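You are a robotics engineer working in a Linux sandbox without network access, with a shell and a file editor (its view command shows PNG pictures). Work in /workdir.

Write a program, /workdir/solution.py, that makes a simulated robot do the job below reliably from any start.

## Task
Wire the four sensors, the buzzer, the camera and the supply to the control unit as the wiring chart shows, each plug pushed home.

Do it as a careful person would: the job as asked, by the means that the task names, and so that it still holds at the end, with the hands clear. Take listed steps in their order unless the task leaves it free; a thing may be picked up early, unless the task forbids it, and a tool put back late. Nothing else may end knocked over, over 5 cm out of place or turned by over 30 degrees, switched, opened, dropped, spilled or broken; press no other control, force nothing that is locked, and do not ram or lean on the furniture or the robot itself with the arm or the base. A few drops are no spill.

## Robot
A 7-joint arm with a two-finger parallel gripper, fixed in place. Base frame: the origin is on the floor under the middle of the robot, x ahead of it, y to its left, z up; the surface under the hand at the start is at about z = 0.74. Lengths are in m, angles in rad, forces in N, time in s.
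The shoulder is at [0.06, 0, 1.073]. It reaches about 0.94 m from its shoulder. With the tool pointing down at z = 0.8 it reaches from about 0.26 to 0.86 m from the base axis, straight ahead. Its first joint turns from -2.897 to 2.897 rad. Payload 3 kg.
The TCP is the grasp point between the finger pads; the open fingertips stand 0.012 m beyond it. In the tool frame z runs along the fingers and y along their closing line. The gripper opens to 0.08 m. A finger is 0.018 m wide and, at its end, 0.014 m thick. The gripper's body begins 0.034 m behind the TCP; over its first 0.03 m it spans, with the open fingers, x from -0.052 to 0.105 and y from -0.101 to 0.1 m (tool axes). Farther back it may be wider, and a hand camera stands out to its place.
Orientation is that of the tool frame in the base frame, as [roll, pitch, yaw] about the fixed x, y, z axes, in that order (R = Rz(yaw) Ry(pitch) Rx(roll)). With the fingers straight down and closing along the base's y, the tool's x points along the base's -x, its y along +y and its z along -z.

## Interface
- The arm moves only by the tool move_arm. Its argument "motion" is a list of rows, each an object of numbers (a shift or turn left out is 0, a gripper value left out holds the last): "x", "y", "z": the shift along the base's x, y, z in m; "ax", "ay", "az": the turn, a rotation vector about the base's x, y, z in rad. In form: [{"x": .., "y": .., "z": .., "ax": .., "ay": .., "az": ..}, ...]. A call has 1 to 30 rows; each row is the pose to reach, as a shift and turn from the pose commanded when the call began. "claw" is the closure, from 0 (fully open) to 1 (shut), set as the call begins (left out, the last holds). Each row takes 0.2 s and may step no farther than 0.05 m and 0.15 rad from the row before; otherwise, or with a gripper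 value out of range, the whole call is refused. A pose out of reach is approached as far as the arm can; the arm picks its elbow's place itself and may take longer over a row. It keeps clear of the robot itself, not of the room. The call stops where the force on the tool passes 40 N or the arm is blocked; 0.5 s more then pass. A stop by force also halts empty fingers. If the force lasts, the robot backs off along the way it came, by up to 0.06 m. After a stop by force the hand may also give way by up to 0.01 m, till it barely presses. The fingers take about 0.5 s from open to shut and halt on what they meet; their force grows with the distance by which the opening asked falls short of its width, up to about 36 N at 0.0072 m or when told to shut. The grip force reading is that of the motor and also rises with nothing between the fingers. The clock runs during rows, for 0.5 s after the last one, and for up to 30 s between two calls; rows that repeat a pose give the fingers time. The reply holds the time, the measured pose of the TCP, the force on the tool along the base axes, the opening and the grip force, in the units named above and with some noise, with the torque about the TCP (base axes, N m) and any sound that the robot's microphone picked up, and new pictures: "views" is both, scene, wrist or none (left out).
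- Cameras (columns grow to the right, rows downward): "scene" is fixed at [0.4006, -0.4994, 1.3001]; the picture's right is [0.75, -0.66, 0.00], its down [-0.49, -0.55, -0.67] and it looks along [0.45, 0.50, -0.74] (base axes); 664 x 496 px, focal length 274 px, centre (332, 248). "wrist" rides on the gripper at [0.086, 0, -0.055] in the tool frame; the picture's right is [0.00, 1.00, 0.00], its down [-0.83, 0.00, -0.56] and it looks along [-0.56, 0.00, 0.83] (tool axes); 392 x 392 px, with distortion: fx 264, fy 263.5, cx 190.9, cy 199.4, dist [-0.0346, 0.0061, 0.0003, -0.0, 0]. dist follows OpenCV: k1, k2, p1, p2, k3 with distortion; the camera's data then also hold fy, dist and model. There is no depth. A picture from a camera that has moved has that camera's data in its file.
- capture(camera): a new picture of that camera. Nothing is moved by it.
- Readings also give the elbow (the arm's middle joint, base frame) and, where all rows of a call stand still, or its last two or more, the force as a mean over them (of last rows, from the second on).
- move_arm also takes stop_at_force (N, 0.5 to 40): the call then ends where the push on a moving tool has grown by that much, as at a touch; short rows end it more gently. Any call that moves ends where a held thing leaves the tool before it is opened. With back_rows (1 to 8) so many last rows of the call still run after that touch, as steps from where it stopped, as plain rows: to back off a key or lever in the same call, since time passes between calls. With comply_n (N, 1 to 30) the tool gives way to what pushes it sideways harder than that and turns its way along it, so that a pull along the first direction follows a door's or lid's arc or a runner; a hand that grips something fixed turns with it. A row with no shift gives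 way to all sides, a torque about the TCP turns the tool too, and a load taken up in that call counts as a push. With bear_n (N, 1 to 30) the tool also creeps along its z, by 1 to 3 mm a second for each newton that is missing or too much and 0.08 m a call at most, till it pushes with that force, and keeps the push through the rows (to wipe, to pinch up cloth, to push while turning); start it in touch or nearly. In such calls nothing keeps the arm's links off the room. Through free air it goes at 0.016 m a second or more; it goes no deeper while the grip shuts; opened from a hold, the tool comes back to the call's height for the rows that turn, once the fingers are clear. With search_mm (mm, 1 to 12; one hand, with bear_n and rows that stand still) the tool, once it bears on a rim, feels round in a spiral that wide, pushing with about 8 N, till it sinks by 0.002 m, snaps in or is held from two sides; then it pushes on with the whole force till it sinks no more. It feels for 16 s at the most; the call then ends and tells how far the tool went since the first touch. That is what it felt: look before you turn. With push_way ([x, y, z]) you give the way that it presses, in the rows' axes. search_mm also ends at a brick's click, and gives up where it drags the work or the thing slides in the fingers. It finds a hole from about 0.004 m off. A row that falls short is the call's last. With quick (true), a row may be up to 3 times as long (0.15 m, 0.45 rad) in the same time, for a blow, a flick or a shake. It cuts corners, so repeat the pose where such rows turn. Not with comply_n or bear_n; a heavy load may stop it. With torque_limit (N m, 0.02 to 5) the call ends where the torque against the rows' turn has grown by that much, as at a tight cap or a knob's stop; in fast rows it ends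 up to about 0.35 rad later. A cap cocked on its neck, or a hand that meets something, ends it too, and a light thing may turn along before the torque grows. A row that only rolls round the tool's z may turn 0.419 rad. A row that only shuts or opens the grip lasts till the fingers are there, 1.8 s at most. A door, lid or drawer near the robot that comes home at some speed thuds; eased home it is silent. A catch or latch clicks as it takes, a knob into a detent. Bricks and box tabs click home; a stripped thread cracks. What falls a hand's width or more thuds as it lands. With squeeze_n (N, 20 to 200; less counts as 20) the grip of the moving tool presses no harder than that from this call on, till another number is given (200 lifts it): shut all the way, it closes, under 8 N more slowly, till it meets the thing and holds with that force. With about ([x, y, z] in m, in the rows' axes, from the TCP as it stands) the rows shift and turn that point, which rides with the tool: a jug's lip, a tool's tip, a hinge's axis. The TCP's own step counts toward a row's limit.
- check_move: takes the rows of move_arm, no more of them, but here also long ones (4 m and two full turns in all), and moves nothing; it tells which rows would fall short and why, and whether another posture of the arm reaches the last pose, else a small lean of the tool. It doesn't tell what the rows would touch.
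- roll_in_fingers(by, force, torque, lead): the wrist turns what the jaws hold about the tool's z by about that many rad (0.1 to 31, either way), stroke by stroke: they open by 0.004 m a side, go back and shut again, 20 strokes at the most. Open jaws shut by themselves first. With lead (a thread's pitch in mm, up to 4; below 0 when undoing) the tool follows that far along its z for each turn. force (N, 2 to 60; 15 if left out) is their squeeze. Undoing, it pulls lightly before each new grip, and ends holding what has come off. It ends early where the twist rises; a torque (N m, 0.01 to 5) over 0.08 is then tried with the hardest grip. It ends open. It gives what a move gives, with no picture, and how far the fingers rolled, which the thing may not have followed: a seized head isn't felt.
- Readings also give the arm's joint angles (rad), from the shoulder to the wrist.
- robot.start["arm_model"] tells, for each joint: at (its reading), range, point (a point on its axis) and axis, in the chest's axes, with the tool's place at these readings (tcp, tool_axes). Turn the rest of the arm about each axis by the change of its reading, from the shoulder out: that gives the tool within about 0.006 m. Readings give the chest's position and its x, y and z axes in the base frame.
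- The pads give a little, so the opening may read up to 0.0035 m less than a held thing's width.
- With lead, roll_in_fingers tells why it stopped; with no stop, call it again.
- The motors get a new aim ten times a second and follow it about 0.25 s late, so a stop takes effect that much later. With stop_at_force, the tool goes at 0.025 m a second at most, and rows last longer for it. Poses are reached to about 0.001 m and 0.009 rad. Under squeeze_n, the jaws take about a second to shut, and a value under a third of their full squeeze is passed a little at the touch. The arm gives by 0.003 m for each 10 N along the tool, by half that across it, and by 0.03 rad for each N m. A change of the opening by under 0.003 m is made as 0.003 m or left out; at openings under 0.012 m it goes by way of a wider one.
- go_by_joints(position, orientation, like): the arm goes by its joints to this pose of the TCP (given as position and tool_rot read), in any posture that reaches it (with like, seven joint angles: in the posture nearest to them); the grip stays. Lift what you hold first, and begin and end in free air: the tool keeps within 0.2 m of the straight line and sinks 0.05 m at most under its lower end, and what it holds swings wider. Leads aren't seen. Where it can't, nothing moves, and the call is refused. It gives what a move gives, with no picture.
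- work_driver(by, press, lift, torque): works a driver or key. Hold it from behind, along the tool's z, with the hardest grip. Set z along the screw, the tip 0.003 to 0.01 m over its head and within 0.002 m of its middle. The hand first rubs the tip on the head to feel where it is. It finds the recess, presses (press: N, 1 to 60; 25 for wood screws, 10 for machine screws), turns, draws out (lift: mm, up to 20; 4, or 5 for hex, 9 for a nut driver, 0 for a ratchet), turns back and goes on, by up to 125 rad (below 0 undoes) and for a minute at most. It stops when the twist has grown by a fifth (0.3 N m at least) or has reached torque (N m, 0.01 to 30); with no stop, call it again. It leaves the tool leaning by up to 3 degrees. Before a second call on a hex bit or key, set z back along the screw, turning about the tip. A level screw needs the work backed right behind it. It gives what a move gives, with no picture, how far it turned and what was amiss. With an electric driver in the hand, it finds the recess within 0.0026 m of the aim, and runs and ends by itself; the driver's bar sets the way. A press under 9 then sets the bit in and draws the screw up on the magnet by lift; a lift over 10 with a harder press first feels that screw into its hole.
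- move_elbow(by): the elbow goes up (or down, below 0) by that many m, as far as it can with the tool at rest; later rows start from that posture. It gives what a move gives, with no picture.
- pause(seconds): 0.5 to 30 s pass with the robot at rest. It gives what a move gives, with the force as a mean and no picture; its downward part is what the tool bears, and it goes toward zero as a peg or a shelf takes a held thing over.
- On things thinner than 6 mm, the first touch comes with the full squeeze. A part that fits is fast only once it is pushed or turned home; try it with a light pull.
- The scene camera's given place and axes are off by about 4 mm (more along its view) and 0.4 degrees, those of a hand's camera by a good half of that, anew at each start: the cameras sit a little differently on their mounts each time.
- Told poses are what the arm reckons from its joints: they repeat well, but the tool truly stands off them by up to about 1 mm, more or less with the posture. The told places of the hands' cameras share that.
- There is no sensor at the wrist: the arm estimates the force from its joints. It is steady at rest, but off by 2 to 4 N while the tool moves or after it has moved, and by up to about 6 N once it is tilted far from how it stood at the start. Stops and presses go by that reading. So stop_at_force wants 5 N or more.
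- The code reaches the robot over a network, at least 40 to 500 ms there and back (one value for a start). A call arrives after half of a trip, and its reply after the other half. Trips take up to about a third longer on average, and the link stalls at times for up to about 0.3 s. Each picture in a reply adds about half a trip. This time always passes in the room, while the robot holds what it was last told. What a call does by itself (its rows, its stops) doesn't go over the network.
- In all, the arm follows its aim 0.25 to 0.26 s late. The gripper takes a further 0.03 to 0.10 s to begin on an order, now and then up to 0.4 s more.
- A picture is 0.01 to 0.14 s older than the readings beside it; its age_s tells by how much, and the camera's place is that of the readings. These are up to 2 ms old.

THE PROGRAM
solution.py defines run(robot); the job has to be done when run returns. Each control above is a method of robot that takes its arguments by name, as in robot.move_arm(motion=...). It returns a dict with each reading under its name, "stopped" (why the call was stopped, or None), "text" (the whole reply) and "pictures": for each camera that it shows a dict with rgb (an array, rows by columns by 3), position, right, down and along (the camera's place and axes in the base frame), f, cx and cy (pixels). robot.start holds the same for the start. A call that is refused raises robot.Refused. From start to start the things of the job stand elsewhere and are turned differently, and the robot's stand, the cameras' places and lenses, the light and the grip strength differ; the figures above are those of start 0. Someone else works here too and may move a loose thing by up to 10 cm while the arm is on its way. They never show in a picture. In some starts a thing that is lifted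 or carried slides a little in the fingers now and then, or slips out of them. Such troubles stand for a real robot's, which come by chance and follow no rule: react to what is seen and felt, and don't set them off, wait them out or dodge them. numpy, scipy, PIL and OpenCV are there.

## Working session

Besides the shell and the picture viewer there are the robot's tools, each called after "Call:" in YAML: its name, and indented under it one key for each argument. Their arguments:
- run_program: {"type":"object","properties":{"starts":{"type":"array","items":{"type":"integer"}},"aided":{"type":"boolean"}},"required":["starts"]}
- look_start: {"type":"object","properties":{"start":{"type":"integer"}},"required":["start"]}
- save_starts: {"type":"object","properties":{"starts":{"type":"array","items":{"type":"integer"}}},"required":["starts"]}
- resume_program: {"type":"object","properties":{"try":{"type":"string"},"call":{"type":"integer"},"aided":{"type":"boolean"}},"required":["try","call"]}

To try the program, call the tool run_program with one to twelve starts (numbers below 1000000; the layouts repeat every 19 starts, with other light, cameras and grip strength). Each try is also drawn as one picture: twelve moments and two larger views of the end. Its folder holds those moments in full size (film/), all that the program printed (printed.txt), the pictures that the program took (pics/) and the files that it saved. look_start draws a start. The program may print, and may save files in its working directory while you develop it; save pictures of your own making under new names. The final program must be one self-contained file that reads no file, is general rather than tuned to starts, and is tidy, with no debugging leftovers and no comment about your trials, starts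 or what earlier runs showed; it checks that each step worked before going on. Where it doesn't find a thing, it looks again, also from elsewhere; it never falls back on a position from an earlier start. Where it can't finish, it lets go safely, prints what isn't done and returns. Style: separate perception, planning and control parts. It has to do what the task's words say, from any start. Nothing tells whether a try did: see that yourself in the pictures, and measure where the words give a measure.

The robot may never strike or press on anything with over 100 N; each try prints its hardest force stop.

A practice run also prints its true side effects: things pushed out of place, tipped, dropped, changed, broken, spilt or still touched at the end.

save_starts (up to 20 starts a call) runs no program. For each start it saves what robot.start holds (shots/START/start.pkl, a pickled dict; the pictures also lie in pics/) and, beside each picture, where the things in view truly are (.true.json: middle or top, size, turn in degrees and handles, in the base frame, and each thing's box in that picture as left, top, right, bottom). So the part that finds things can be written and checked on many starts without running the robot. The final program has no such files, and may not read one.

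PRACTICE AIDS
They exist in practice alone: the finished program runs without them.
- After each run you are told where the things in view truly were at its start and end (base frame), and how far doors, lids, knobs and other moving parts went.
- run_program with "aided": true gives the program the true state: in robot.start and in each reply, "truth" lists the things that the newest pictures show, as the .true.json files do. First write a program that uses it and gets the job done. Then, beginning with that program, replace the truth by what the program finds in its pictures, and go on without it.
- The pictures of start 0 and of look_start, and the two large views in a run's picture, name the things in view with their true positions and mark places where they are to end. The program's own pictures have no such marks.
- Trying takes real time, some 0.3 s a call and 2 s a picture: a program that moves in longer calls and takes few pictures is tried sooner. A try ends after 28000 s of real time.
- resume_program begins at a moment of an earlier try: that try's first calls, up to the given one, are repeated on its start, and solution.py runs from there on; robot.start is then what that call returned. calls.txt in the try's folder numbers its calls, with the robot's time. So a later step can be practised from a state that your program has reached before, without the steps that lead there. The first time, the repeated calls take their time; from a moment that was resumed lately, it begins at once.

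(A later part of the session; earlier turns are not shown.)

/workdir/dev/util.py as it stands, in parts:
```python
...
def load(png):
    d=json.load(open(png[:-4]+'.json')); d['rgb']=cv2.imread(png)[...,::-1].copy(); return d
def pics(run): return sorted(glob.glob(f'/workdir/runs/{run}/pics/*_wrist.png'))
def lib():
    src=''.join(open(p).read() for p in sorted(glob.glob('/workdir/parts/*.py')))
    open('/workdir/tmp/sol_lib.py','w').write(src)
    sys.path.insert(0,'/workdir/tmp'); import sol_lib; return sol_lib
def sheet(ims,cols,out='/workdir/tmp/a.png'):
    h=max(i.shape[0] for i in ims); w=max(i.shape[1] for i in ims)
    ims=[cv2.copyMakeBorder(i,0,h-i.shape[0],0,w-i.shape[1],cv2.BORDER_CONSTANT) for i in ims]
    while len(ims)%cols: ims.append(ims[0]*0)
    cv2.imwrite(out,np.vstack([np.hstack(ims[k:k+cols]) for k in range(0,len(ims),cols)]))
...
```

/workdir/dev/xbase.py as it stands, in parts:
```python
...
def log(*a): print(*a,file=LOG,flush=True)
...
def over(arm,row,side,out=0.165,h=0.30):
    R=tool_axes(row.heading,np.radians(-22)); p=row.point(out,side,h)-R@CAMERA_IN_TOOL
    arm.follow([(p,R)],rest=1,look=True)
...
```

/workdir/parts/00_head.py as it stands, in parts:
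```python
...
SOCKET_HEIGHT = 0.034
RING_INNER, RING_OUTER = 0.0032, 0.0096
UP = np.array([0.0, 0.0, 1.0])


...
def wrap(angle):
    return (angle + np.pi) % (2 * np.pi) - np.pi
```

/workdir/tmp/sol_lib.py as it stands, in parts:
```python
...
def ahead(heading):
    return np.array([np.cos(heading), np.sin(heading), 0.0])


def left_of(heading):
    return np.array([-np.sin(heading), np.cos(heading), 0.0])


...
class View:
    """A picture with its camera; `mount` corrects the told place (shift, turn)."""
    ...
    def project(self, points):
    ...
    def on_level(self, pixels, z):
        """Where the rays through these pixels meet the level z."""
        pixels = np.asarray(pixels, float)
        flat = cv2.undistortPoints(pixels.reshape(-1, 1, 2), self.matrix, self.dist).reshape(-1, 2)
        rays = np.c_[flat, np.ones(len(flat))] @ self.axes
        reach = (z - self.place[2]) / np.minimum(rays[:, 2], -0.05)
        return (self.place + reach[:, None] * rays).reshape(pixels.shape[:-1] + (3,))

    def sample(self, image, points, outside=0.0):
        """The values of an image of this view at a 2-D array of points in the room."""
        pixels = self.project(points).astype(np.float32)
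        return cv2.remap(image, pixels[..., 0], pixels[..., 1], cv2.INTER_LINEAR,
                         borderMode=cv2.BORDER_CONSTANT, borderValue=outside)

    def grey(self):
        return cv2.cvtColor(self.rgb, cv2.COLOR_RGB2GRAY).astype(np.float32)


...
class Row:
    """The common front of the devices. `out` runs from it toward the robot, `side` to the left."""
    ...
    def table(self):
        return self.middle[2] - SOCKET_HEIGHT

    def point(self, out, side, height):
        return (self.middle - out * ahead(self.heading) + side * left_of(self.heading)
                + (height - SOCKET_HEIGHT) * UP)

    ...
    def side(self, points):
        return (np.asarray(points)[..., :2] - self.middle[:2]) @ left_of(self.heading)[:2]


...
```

View /workdir/tmp/a.png

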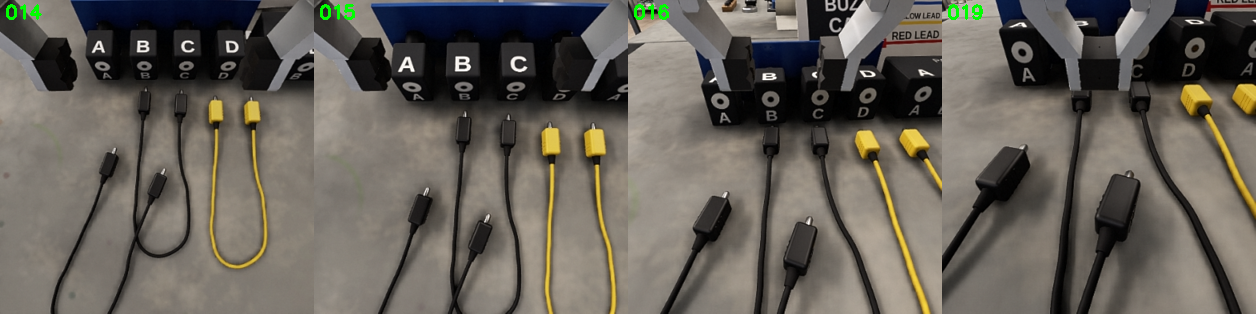

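```bash
cd /workdir; cat > tmp/t4.py <<'EOF'
import sys; sys.path.insert(0,'dev')
from util import *
S=lib()
acc={0.016:[],0.008:[]}
for s in [4,5,6,12,14,22,37,2]:
    mid,hd,sides,mount=pickle.load(open(f'runs/007_start{s}/row.pkl','rb'))
    T=pickle.load(open(f'runs/007_start{s}/over.pkl','rb'))
    for pic,tr in T:
        v=S.View(pic,mount)
        for t in tr:
            if t['name']=='black plug':
                c=np.array(t['centre']); h=np.radians(t['yaw']+90)
                if np.linalg.norm((c-v.place)[:2])/(v.place[2]-0.75)<0.15:
                    a,b=np.meshgrid(np.arange(-0.05,0.04,0.0002),np.arange(-0.02,0.02,0.0002))
                    for z in acc:
                        P=c+a[...,None]*S.ahead(h)+b[...,None]*S.left_of(h); P[...,2]=mid[2]-0.034+z
                        g=v.sample(v.grey(),P); acc[z].append(g/np.median(g))
ims=[]
for z in acc:
    m=np.median(acc[z],0); print(len(acc[z]))
    im=cv2.cvtColor(np.clip(m*160,0,255).astype(np.uint8),cv2.COLOR_GRAY2BGR); im=cv2.resize(im,None,fx=2,fy=2)
    for k in range(0,900,50): cv2.line(im,(k,0),(k,20 if k%100 else 40),(0,0,255)); cv2.putText(im,str(k//10-50),(k,55),0,0.35,(0,0,255))
    for k in range(0,400,20): cv2.line(im,(0,k),(15,k),(0,0,255))
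    ims.append(im)
# device heights: front plane rectification
v=S.View(load(pics('006_start0')[3]),pickle.load(open('runs/006_start0/row.pkl','rb'))[3])
mid,hd,sides,mount=pickle.load(open('runs/006_start0/row.pkl','rb')); row=S.Row(mid,hd,sides)
for k,(lo,hi) in ((1,(0.40,0.0)),(6,(0.0,-0.40))):
    v=S.View(load(pics('006_start0')[k]),mount)
    a,b=np.meshgrid(np.linspace(lo,hi,900),np.linspace(0.08,-0.009,200))
    P=mid+a[...,None]*S.left_of(hd)+(b[...,None]-0.034)*S.UP
    im=(255*(v.sample(v.rgb,P)[...,::-1]/255.)**0.5).astype(np.uint8).copy()
    for hh in range(0,81,10): y=int((80-hh)/89*200); cv2.line(im,(0,y),(20,y),(0,0,255)); cv2.line(im,(440,y),(460,y),(0,0,255)); cv2.putText(im,str(hh),(22,y+4),0,0.35,(0,0,255))
    ims.append(im)
cv2.imwrite('tmp/a.png',np.vstack(ims))
EOF
python3 tmp/t4.py
```

```text
12
12
```

View /workdir/tmp/a.png

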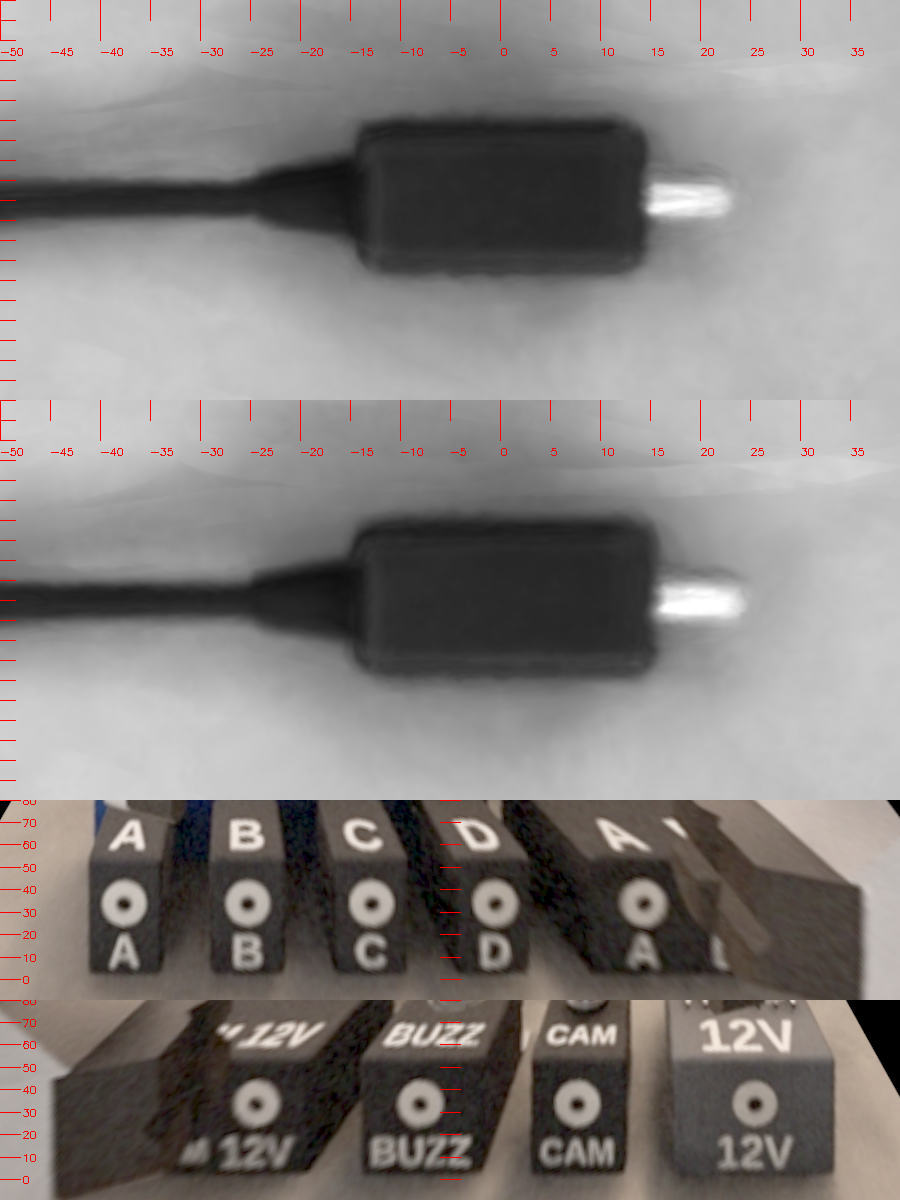

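```bash
cd /workdir; python3 - <<'EOF'
p='parts/00_head.py'; s=open(p).read()
s=s.replace("UP = np.array([0.0, 0.0, 1.0])\n","""DEVICE_HEIGHT = 0.055
BODY_HALF_LENGTH, BODY_HALF_WIDTH = 0.015, 0.008
PLUG_HALF_LENGTH = 0.025            # from the middle to the pin's tip, or to where the cord begins
CORD_LENGTH = 0.37
COLOURS = ('black', 'blue', 'yellow', 'red')
UP = np.array([0.0, 0.0, 1.0])
""")
open(p,'w').write(s)
EOF
cat > parts/30_plugs.py <<'EOF'

# ---------------------------------------------------------------------------
# Perception: plugs
# ---------------------------------------------------------------------------

@dataclass(eq=False)
class Plug:
    colour: str
    middle: np.ndarray
    heading: float          # the way its pin points
    pitch: float = 0.0      # positive with the pin raised
    score: float = 1.0

    @property
    def axis(self):
        return np.cos(self.pitch) * ahead(self.heading) + np.sin(self.pitch) * UP

    @property
    def tail(self):
        return self.middle - PLUG_HALF_LENGTH * self.axis

    def points(self, local):
        """Points given as (along the pin, to the left, up) in the base frame."""
        return place_points(np.r_[self.middle, self.heading, self.pitch][None], local)[0]

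    def distance(self, other):
        """How far the two ends of the plug lie from those of another, on average."""
        turn = PLUG_HALF_LENGTH * (self.axis - other.axis)[:2]
        shift = (self.middle - other.middle)[:2]
        return (np.linalg.norm(shift + turn) + np.linalg.norm(shift - turn)) / 2


def seated_plug(row, name, colour, gap=0.0):
    return Plug(colour, row.point(BODY_HALF_LENGTH + gap, row.sides[name], SOCKET_HEIGHT), row.heading)


def place_points(poses, local):
    """Local points for each pose (x, y, z, heading, pitch): an array of poses by points by 3."""
    heading, pitch = poses[:, 3], poses[:, 4]
    flat = np.stack([np.cos(heading), np.sin(heading), 0 * heading], -1)
    left = np.stack([-np.sin(heading), np.cos(heading), 0 * heading], -1)
    cos, sin = np.cos(pitch)[:, None], np.sin(pitch)[:, None]
    frames = np.stack([cos * flat + sin * UP, left, cos * UP - sin * flat], 1)
    return poses[:, None, :3] + np.asarray(local, float) @ frames


def lattice(*ranges):
    return np.stack(np.meshgrid(*ranges, indexing='ij'), -1).reshape(-1, len(ranges))


def ramp(values, low, high):
    return np.clip((values - low) / (high - low), 0, 1).astype(np.float32)


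class Sight:
    """A view from above with the fingers wide open, sorted into the colours of the leads."""

    def __init__(self, view, row):
        self.view, self.row = view, row
        rows, columns = view.rgb.shape[:2]
        pixels = np.dstack(np.meshgrid(np.arange(columns), np.arange(rows)))
        on_table = view.on_level(pixels, row.table)
        self.scale = (view.place[2] - row.table) / view.matrix[0, 0]
        slope = (pixels - view.matrix[:2, 2]) / view.matrix[0, 0]
        fingers = (slope[..., 1] > 0.24) & (np.abs(slope[..., 0]) > 0.3)
        out = row.out(on_table)
        self.valid = (~fingers & (out > 0.003)).astype(np.float32)
        rgb = cv2.GaussianBlur(view.rgb.astype(np.float32), (0, 0), 0.6)
        rgb /= np.median(rgb[~fingers & (out > 0.03) & (out < 0.3)], axis=0) + 1
        red, green, blue = rgb.transpose(2, 0, 1)
        total = red + green + blue + 0.3
        self.masks = {'red': ramp((red - np.maximum(green, blue)) / total, 0.10, 0.26),
                      'yellow': ramp((np.minimum(red, green) - blue) / total, 0.07, 0.17),
                      'blue': ramp((blue - np.maximum(red, 0.8 * green)) / total, 0.05, 0.15)}
        coloured = np.max(list(self.masks.values()), axis=0)
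        grey = rgb.mean(2)
        width = int(0.045 / self.scale) | 1
        bare = cv2.morphologyEx(cv2.GaussianBlur(np.minimum(grey * (1 - coloured), 1.25), (0, 0), 1.5),
                                cv2.MORPH_CLOSE, np.ones((width, width), np.uint8))
        shade = grey / np.maximum(cv2.blur(bare, (width // 2, width // 2)), 0.15)
        self.masks['black'] = ramp(shade, 0.68, 0.42) * (1 - coloured)
        self.masks = {colour: mask * self.valid for colour, mask in self.masks.items()}
        self.shade, self.coloured = shade.astype(np.float32), coloured

    def sample(self, colour, points):
        return self.view.sample(self.masks[colour], points)

    def sees(self, points):
        return self.view.sample(self.valid, points) > 0.99

    def solid(self, colour, top, bottom):
        """How surely upright edges from `top` to `bottom` lie within the outline of this colour."""
        return np.minimum(self.sample(colour, top), self.sample(colour, bottom))


def rim(margin):
    """Points round the body of a plug seen from above, `margin` outside it."""
    length, width = BODY_HALF_LENGTH + margin, BODY_HALF_WIDTH + margin
    return np.vstack([lattice(np.linspace(-0.011, 0.011, 7), [-width, width]),
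                      lattice([-length, length], [-0.0055, -0.0045, 0.0045, 0.0055])])


BODY_POINTS = np.vstack([rim(-0.0015), lattice([-0.01, -0.005, 0, 0.005, 0.01], [-0.003, 0.003])])
AROUND_POINTS = rim(0.0018)
SLEEVE_POINTS = np.array([[-0.018, -0.0017, 0], [-0.018, 0.0017, 0], [-0.020, -0.0014, 0],
                          [-0.020, 0.0014, 0], [-0.022, 0, 0], [-0.0245, 0, 0]])
PIN_POINTS = np.array([[0.019, 0, 0], [0.021, 0, 0], [0.023, 0, 0]])


def plug_score(sight, colour, poses):
    """How well the picture shows a plug at each pose: about 1 for a free one, under 0.5 for none."""
    def column(points):
        top, bottom = (place_points(poses, np.c_[points, np.full(len(points), z)]) for z in (0.007, -0.007))
        return sight.solid(colour, top, bottom).mean(1)

    sleeve = sight.sample('black', place_points(poses, SLEEVE_POINTS)).mean(1)
    pin = sight.sample('black', place_points(poses, PIN_POINTS)).mean(1)
    return 0.8 * column(BODY_POINTS) - 0.4 * column(AROUND_POINTS) + 0.25 * sleeve - 0.15 * pin


def fit_plug(sights, plug, steps=(0.002, 0.001, 0.0005)):
    """The pose near this one that fits the pictures best; several views also tell height and pitch."""
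    pose, score = np.r_[plug.middle, plug.heading, plug.pitch], 0.0
    flat_z = sights[0].row.table + BODY_HALF_WIDTH
    spatial = [-1, 0, 1] if len(sights) > 1 else [0]
    moves = lattice([-1, 0, 1], [-1, 0, 1], spatial, [-1, 0, 1], spatial) * [1, 1, 1, 35, 35]
    for step in steps:
        for _ in range(6):
            poses = pose + step * moves
            scores = np.mean([plug_score(sight, plug.colour, poses) for sight in sights], axis=0)
            sunk = np.maximum(flat_z - poses[:, 2] + BODY_HALF_LENGTH * np.abs(np.sin(poses[:, 4])), 0)
            merit = scores - 20 * sunk - 3 * np.abs(poses[:, 2] - flat_z) - 0.05 * np.abs(poses[:, 4])
            best = int(np.argmax(merit - 1e-6 * np.abs(moves).sum(1)))
            pose, score = poses[best], scores[best]
            if not moves[best].any():
                break
    return Plug(plug.colour, pose[:3], wrap(pose[3]), pose[4], float(score))


def overlap(first, second):
    """The share of one plug's body that lies within the other's, seen from above."""
    offset = first.points(np.c_[BODY_POINTS, np.zeros(len(BODY_POINTS))]) - second.middle
    return np.mean((np.abs(offset @ ahead(second.heading)) < BODY_HALF_LENGTH)
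                   & (np.abs(offset @ left_of(second.heading)) < BODY_HALF_WIDTH))


def distinct(plugs):
    kept = []
    for plug in sorted(plugs, key=lambda plug: -plug.score):
        if all(overlap(plug, other) < 0.25 for other in kept if other.colour == plug.colour):
            kept.append(plug)
    return kept


def find_plugs(sight, colours=COLOURS):
    """The plugs that lie on the table in this picture, the clearest first."""
    row, pitch = sight.row, 0.001
    below = sight.view.place
    outs = np.arange(0.005, 0.40, pitch)
    sides = row.side(below) + np.arange(-1, 1, pitch / (below[2] - row.table)) * (below[2] - row.table)
    floor = row.point(outs[:, None, None], sides[None, :, None], 0.001)
    headings = np.radians(np.arange(0, 360, 10))
    found = []
    for colour in colours:
        solid = sight.solid(colour, floor + 0.014 * UP, floor)
        core = cv2.blur(solid, (11, 11))[::2, ::2] > (0.8 if colour == 'black' else 0.55)
        middles = floor[::2, ::2][core] + (BODY_HALF_WIDTH - 0.001) * UP
        if not len(middles):
            continue
        scores = np.array([plug_score(sight, colour, np.c_[middles, np.full((len(middles), 2), [heading, 0])])
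                           for heading in headings])
        best = scores.max(0)
        coarse = [Plug(colour, middles[i], headings[scores[:, i].argmax()], 0.0, best[i])
                  for i in np.argsort(-best)[:400] if best[i] > 0.5]
        found += [fit_plug([sight], plug, (0.001, 0.0005)) for plug in distinct(coarse)]
    return distinct([plug for plug in found if plug.score > 0.62])

EOF
cat > dev/draw.py <<'EOF'
import cv2,numpy as np
COL={'black':(255,255,255),'red':(255,0,255),'yellow':(0,140,255),'blue':(255,255,0)}
def draw(S,view,plugs,sc=1.5,paths=(),label=''):
    im=cv2.resize(view.rgb[...,::-1],None,fx=sc,fy=sc,interpolation=cv2.INTER_CUBIC)[::-1,::-1].copy()
    H,W=im.shape[:2]
    def px(P): 
        q=(view.project(P)+0.5)*sc-0.5
        return np.round(np.stack([W-1-q[...,0],H-1-q[...,1]],-1)).astype(np.int32)
    for k,p in enumerate(paths):
        cv2.polylines(im,[px(p)],False,[(0,255,0),(0,0,255),(255,128,0),(255,0,255)][k%4],1)
    for k,p in enumerate(plugs):
        c=px(p.points([[.015,.008,.008],[.025,0,0],[.015,-.008,.008],[-.015,-.008,.008],[-.015,.008,.008]]))
        cv2.polylines(im,[c],True,COL[p.colour],1); cv2.putText(im,f'{k}:{p.score:.2f}',tuple(map(int,c[1]+[-15,-4])),0,0.38,(0,255,0),1)
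    cv2.putText(im,label,(5,18),0,0.6,(0,255,0),2)
    return im
EOF
cat > tmp/t5.py <<'EOF'
import sys,time; sys.path.insert(0,'dev')
from util import *; from draw import draw
S=lib()
ims=[];E=[];bad=[]
for s in [2,4,5,6,12,14,16,22,35,37]:
    mid,hd,sides,mount=pickle.load(open(f'runs/007_start{s}/row.pkl','rb')); row=S.Row(mid,hd,sides)
    T=pickle.load(open(f'runs/007_start{s}/over.pkl','rb'))
    for k,(pic,tr) in enumerate(T):
        t0=time.time(); v=S.View(pic,mount); si=S.Sight(v,row); P=S.find_plugs(si); dt=time.time()-t0
        TP=[S.Plug(t['name'].split()[0],np.array(t['centre']),np.radians(t['yaw']+90)) for t in tr if 'plug' in t['name']]
        flag=''
        for t in TP:
            if si.sees(t.points([[.027,.01,0],[.027,-.01,0],[-.027,.01,0],[-.027,-.01,0]])[None]).all():
                c=[p for p in P if p.colour==t.colour and p.distance(t)<0.006]
                if c: d=c[0].middle-t.middle; E.append([d@S.ahead(t.heading)*1000,d@S.left_of(t.heading)*1000,np.degrees(S.wrap(c[0].heading-t.heading)),c[0].score])
                else: flag+=' miss'
        for p in P:
            if p.colour in('black','blue') and not any(p.distance(t)<0.006 for t in TP): flag+=f' false{p.score:.2f}'
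        if flag: print(s,k,flag,round(dt,2)); bad.append(draw(S,v,P,1.2,label=f'{s}.{k}'))
E=np.array(E); print(len(E),E.mean(0).round(2),E.std(0).round(2),np.abs(E).max(0).round(2),E[:,3].min(),dt)
if bad: sheet(bad[:8],4)
EOF
python3 tmp/t5.py
```

```text
2 1  miss miss false0.71 false0.69 0.27
2 2  miss miss false0.71 0.23
2 3  miss 0.24
2 4  miss 0.21
4 1  miss miss false0.68 false0.68 0.27
4 2  miss 0.24
5 1  miss false0.68 0.27
5 2  miss false0.69 0.29
6 2  miss 0.26
12 1  miss miss false0.71 false0.64 0.26
12 2  miss false0.69 0.27
12 3  false0.62 0.28
14 1  miss false0.63 0.22
16 1  miss miss false0.73 false0.72 0.27
16 2  miss 0.28
16 3  miss false0.72 0.25
16 4  false0.70 0.22
22 1  miss false0.69 0.3
22 2  miss false0.67 0.24
22 4  false0.65 0.19
35 0  miss false0.78 0.26
35 1  false0.75 0.3
35 2  miss false0.70 0.31
35 3  miss false0.77 false0.64 0.28
35 4  false0.74 0.23
37 1  miss miss false0.65 0.22
37 2  miss miss miss 0.21
37 4  false0.72 0.2
153 [-0.25 -0.42 -0.63  0.91] [1.14 1.38 2.97 0.06] [ 3.14  5.95 12.01  1.01] 0.6756758689880371 0.19511914253234863
```

View /workdir/tmp/a.png

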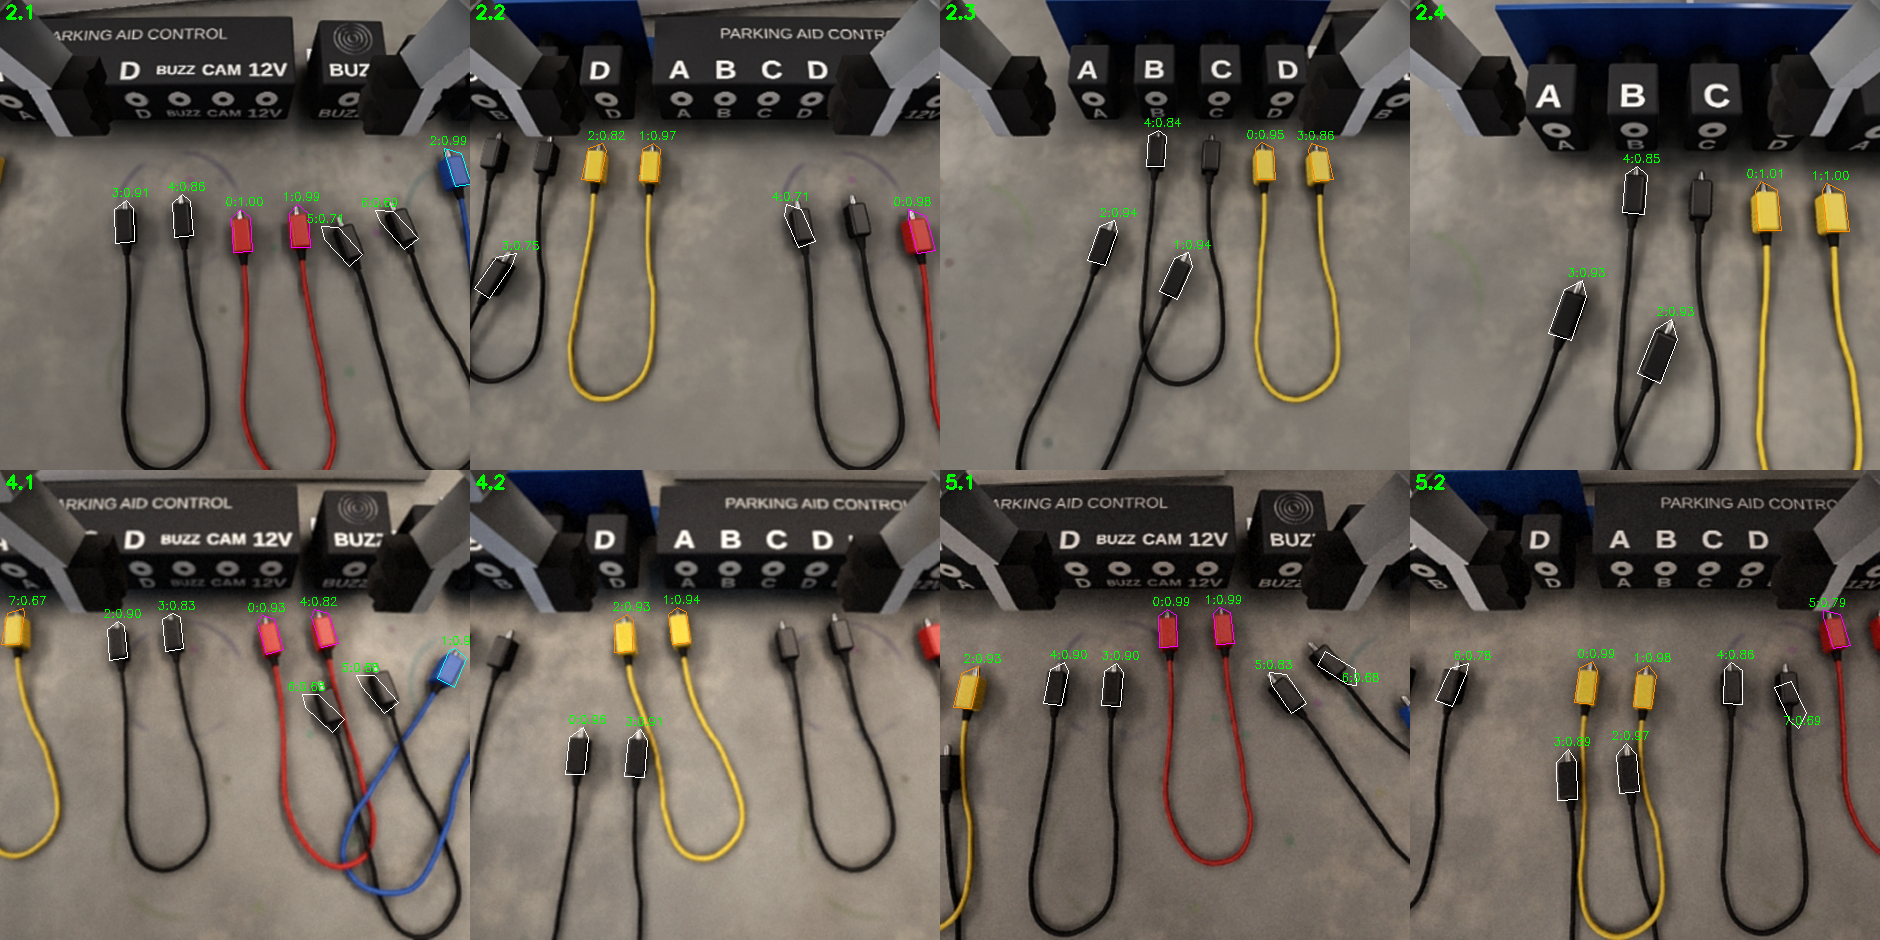

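```bash
cd /workdir; cat > tmp/t6.py <<'EOF'
import sys,time; sys.path.insert(0,'dev')
from util import *; from draw import draw
S=lib()
ims=[]
for s,k,(x,y) in [(2,1,(95,195)),(2,3,(190,265)),(4,2,(105,250)),(5,1,(85,218)),(37,2,(110,225)),(16,1,(90,205)),(35,0,(250,200)),(6,2,(90,230))]:
    mid,hd,sides,mount=pickle.load(open(f'runs/007_start{s}/row.pkl','rb')); row=S.Row(mid,hd,sides)
    pic,tr=pickle.load(open(f'runs/007_start{s}/over.pkl','rb'))[k]
    v=S.View(pic,mount); si=S.Sight(v,row)
    cr=lambda a:cv2.resize(np.ascontiguousarray(a[y-40:y+40,x-60:x+60][::-1,::-1]),None,fx=3.5,fy=3.5,interpolation=cv2.INTER_NEAREST)
    sh=cv2.applyColorMap((np.clip(si.shade,0,1)*255).astype(np.uint8),cv2.COLORMAP_JET)
    ims.append(np.vstack([cr(v.rgb[...,::-1]),cr(sh)]))
sheet(ims,4)
EOF
python3 tmp/t6.py
```

```text
(no output)
```

View /workdir/tmp/a.png

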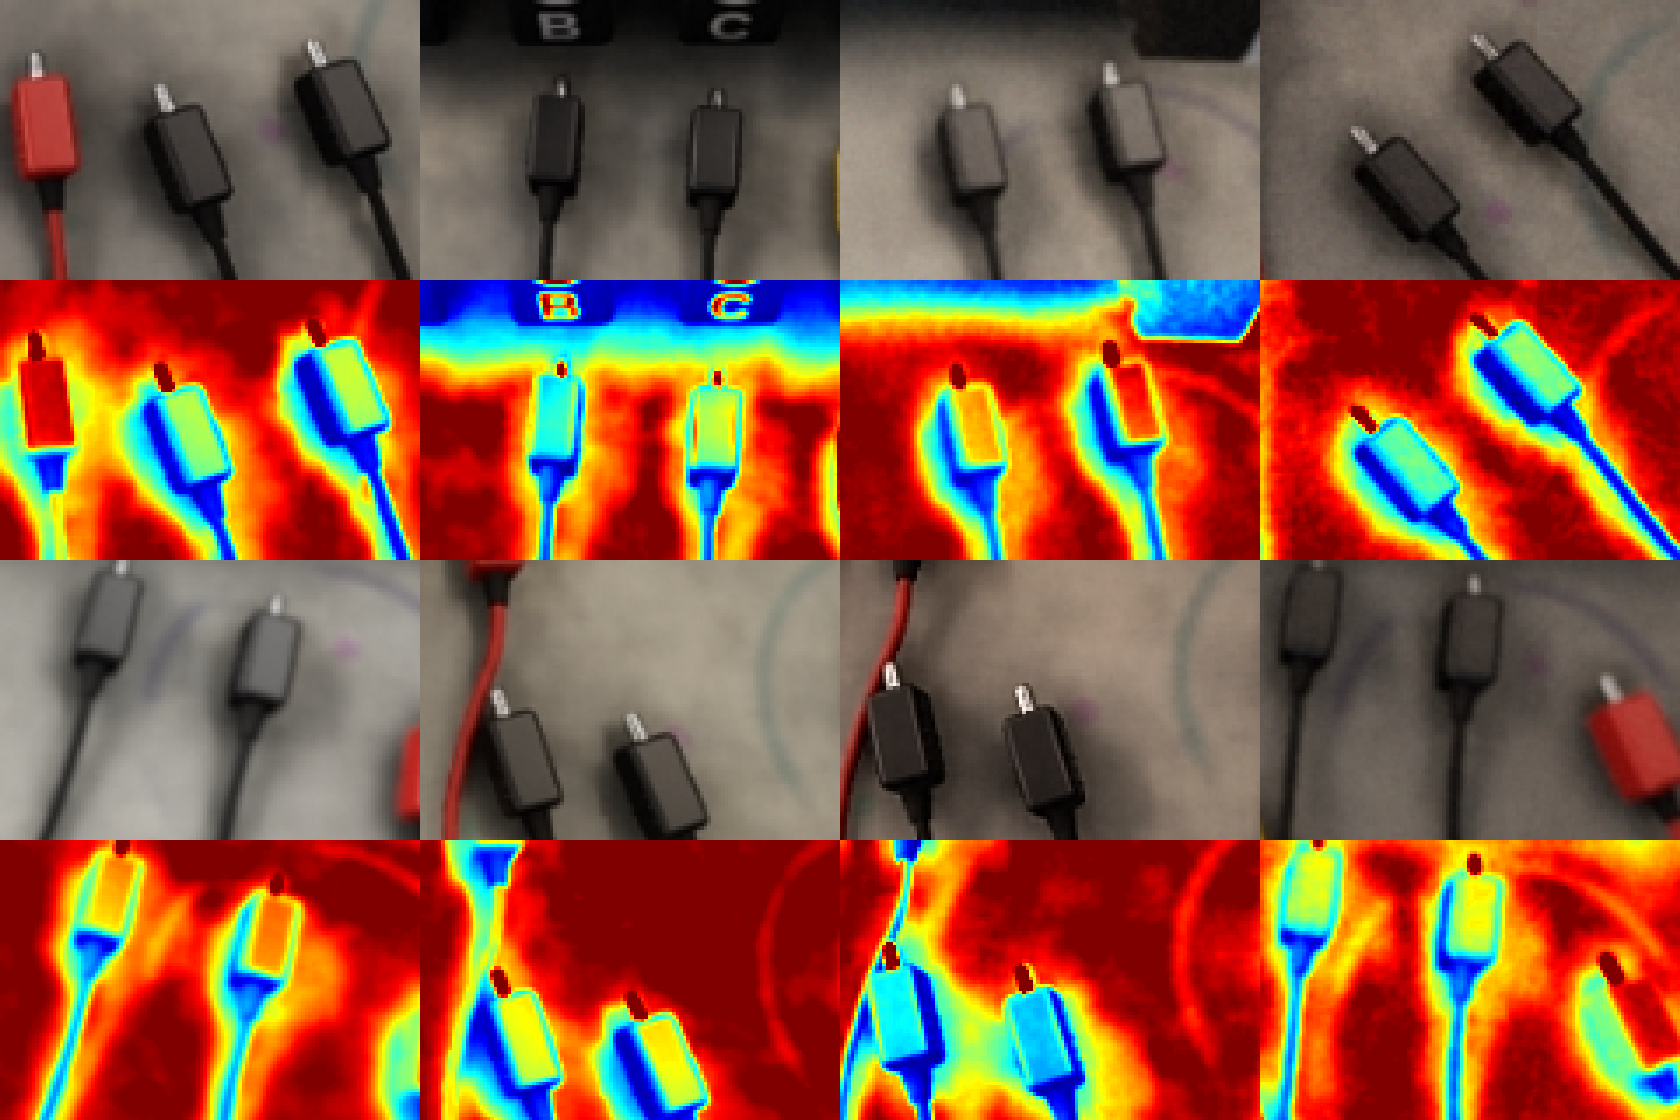

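```bash
cd /workdir; python3 - <<'EOF'
p='parts/30_plugs.py'; s=open(p).read()
a=s.index("        coloured = np.max(list(self.masks.values()), axis=0)"); b=s.index("def fit_plug(")
s=s[:a]+'''        coloured = np.max(list(self.masks.values()), axis=0)
        value = np.maximum(rgb.max(2), coloured)
        width = int(0.045 / self.scale) | 1
        bare = cv2.morphologyEx(cv2.GaussianBlur(np.minimum(value * (1 - coloured), 1.25), (0, 0), 1.5),
                                cv2.MORPH_CLOSE, np.ones((width, width), np.uint8))
        shade = value / np.maximum(cv2.blur(bare, (width // 2, width // 2)), 0.15)
        level = np.log(value + 0.08)
        # Black plastic may shine as light as the table and shadows may be dark, but only things have
        # sharp edges: `edge` is +1 on the dark side of one, -1 on its light side and 0 where it is smooth.
        edge = np.tanh((cv2.GaussianBlur(level, (0, 0), 0.003 / self.scale) - level) / 0.1)
        self.outlines = {colour: (2 * mask - 1) * self.valid for colour, mask in self.masks.items()}
        self.outlines['black'] = (edge * (1 - coloured) - coloured) * self.valid
        self.faces = {colour: mask * self.valid for colour, mask in self.masks.items()}
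        self.masks = dict(self.faces, black=ramp(shade, 0.72, 0.5) * ramp(edge, 0.0, 0.6) * self.valid)
        self.faces['black'] = ramp(shade, 1.0, 0.7) * (1 - coloured) * self.valid
        self.metal = ramp(-edge, 0.2, 0.9) * ramp(shade, 0.6, 1.1) * (1 - coloured) * self.valid

    def sees(self, points):
        return self.view.sample(self.valid, np.atleast_3d(points).reshape(1, -1, 3))[0] > 0.99


# Points on the model of a plug, as (along the pin, to the left, up).
RIM_POINTS = np.vstack([lattice(np.linspace(-0.0115, 0.0115, 7), [-BODY_HALF_WIDTH, BODY_HALF_WIDTH], [0]),
                        lattice([-BODY_HALF_LENGTH, BODY_HALF_LENGTH], [-0.0056, -0.0046, 0.0046, 0.0056], [0])])
RIM_NORMALS = np.sign(RIM_POINTS) * (np.abs(RIM_POINTS) == [BODY_HALF_LENGTH, BODY_HALF_WIDTH, 1])
FACE_POINTS = lattice([-0.011, -0.0055, 0, 0.0055, 0.011], [-0.0045, 0, 0.0045], [BODY_HALF_WIDTH])
SLEEVE_POINTS = np.array([[-0.018, -0.0018, 0], [-0.018, 0.0018, 0], [-0.020, -0.0014, 0],
                          [-0.020, 0.0014, 0], [-0.022, 0, 0], [-0.0245, 0, 0]])
PIN_POINTS = np.array([[0.0195, 0, 0.001], [0.021, 0, 0.001], [0.0225, 0, 0.001]])


def plug_score(sight, colour, poses):
    """How well the picture shows a plug at each pose: near 1 for a free one, under 0.5 for none."""
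    def mean(image, points):
        return sight.view.sample(image, points).mean(1)

    edges = place_points(poses, RIM_POINTS)
    normals = place_points(poses, RIM_NORMALS) - poses[:, None, :3]
    faces_camera = np.einsum('pkd,pkd->pk', normals, sight.view.place - edges) > 0
    edges[..., 2] += np.where(faces_camera, -0.0065, 0.0065)
    inside = mean(sight.outlines[colour], edges - 0.0009 * normals)
    outside = mean(sight.outlines[colour], edges + 0.0017 * normals)
    return (0.28 * (inside - outside) + 0.14 * mean(sight.faces[colour], place_points(poses, FACE_POINTS))
            + 0.16 * mean(sight.masks['black'], place_points(poses, SLEEVE_POINTS))
            + 0.14 * mean(sight.metal, place_points(poses, PIN_POINTS)))


'''+s[b:]
s=s.replace("offset = first.points(np.c_[BODY_POINTS, np.zeros(len(BODY_POINTS))]) - second.middle","offset = first.points(FACE_POINTS) - second.middle")
s=s.replace("< 0.25 for other in kept if other.colour == plug.colour","< 0.25 for other in kept if other.colour == plug.colour")
a=s.index("def find_plugs(")
s=s[:a]+'''def plug_candidates(sight, colour, count):
    """Rough poses of plugs, from their top, sleeve and pin in a flat map of the table."""
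    row, pitch, reach = sight.row, 0.0015, 18
    height = sight.view.place[2] - row.table
    grid = row.point(np.arange(0.40, -0.01, -pitch)[:, None, None],
                     row.side(sight.view.place) + np.arange(-height, height, pitch)[None, :, None],
                     BODY_HALF_WIDTH)
    top = grid + BODY_HALF_WIDTH * UP
    layers = [(sight.view.sample(sight.outlines[colour], top), RIM_POINTS - 0.0007 * RIM_NORMALS, 0.35),
              (sight.view.sample(sight.faces[colour], top), FACE_POINTS, 0.25),
              (sight.view.sample(sight.masks['black'], grid), SLEEVE_POINTS, 0.22),
              (cv2.dilate(sight.view.sample(sight.metal, grid), np.ones((2, 2), np.uint8)), PIN_POINTS, 0.18)]
    turns = np.radians(np.arange(0, 360, 10))
    scores = np.zeros((len(turns),) + grid.shape[:2], np.float32)
    for score, turn in zip(scores, turns):
        for layer, points, weight in layers:
            kernel = np.zeros((2 * reach + 1,) * 2, np.float32)
            cells = np.round(Plug(colour, np.zeros(3), turn).points(points)[:, :2] / pitch).astype(int) + reach
            np.add.at(kernel, tuple(cells.T), weight / len(points))
            score += cv2.filter2D(layer, -1, kernel, borderType=cv2.BORDER_CONSTANT)
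    best = scores.max(0)
    peaks = np.argwhere((best == ndimage.maximum_filter(best, 5)) & (best > 0.5))
    peaks = sorted(map(tuple, peaks), key=lambda peak: -best[peak])[:count]
    return [Plug(colour, grid[peak], row.heading + turns[scores[:, peak[0], peak[1]].argmax()]) for peak in peaks]


def find_plugs(sight, colours=COLOURS):
    """The plugs that lie on the table in this picture, the clearest first."""
    found = [fit_plug([sight], guess, (0.0015, 0.0007)) for colour in colours
             for guess in plug_candidates(sight, colour, 50 if colour == 'black' else 8)]
    return distinct([plug for plug in found if plug.score > 0.5])

'''
open(p,'w').write(s)
EOF
sed -i 's/for p in P:$/for p in P:/' tmp/t5.py; python3 tmp/t5.py
```

```text
2 1  false0.58 false0.52 2.62
2 2  false0.56 false0.51 2.77
2 3  false0.53 false0.53 2.63
2 4  false0.54 false0.54 2.61
4 1  false0.53 false0.51 2.79
4 2  false0.53 false0.51 false0.51 false0.50 2.57
4 3  false0.56 2.61
4 4  false0.54 false0.52 2.56
5 1  false0.62 false0.52 false0.51 false0.51 2.59
5 2  false0.54 false0.53 false0.50 2.6
5 3  false0.52 2.62
5 4  false0.54 false0.52 false0.51 false0.51 2.71
6 1  false0.58 false0.53 false0.50 false0.50 2.57
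6 2  false0.52 false0.50 2.62
6 4  false0.53 false0.53 false0.51 false0.51 2.55
12 0  false0.53 2.51
12 1  false0.54 false0.50 2.66
12 2  false0.52 false0.51 false0.51 2.65
12 3  false0.52 false0.52 2.58
12 4  false0.60 false0.54 false0.51 2.49
14 1  false0.57 2.68
14 2  false0.53 false0.53 false0.51 2.7
14 4  false0.51 2.54
16 1  false0.58 false0.56 2.72
16 2  false0.59 false0.51 false0.51 2.62
16 3  false0.58 2.66
22 1  false0.55 false0.52 2.64
22 2  false0.55 false0.52 2.59
22 3  false0.50 2.58
22 4  false0.54 false0.52 false0.50 2.37
35 1  false0.51 2.74
35 2  false0.54 false0.51 2.57
35 3  false0.52 2.61
35 4  false0.52 false0.52 false0.51 false0.51 2.5
37 1  false0.51 2.53
37 2  miss 2.65
37 4  false0.51 2.49
182 [-0.05  0.07 -0.22  0.79] [0.97 1.1  1.4  0.08] [2.34 5.47 9.01 0.94] 0.5760542154312134 2.488162040710449
```

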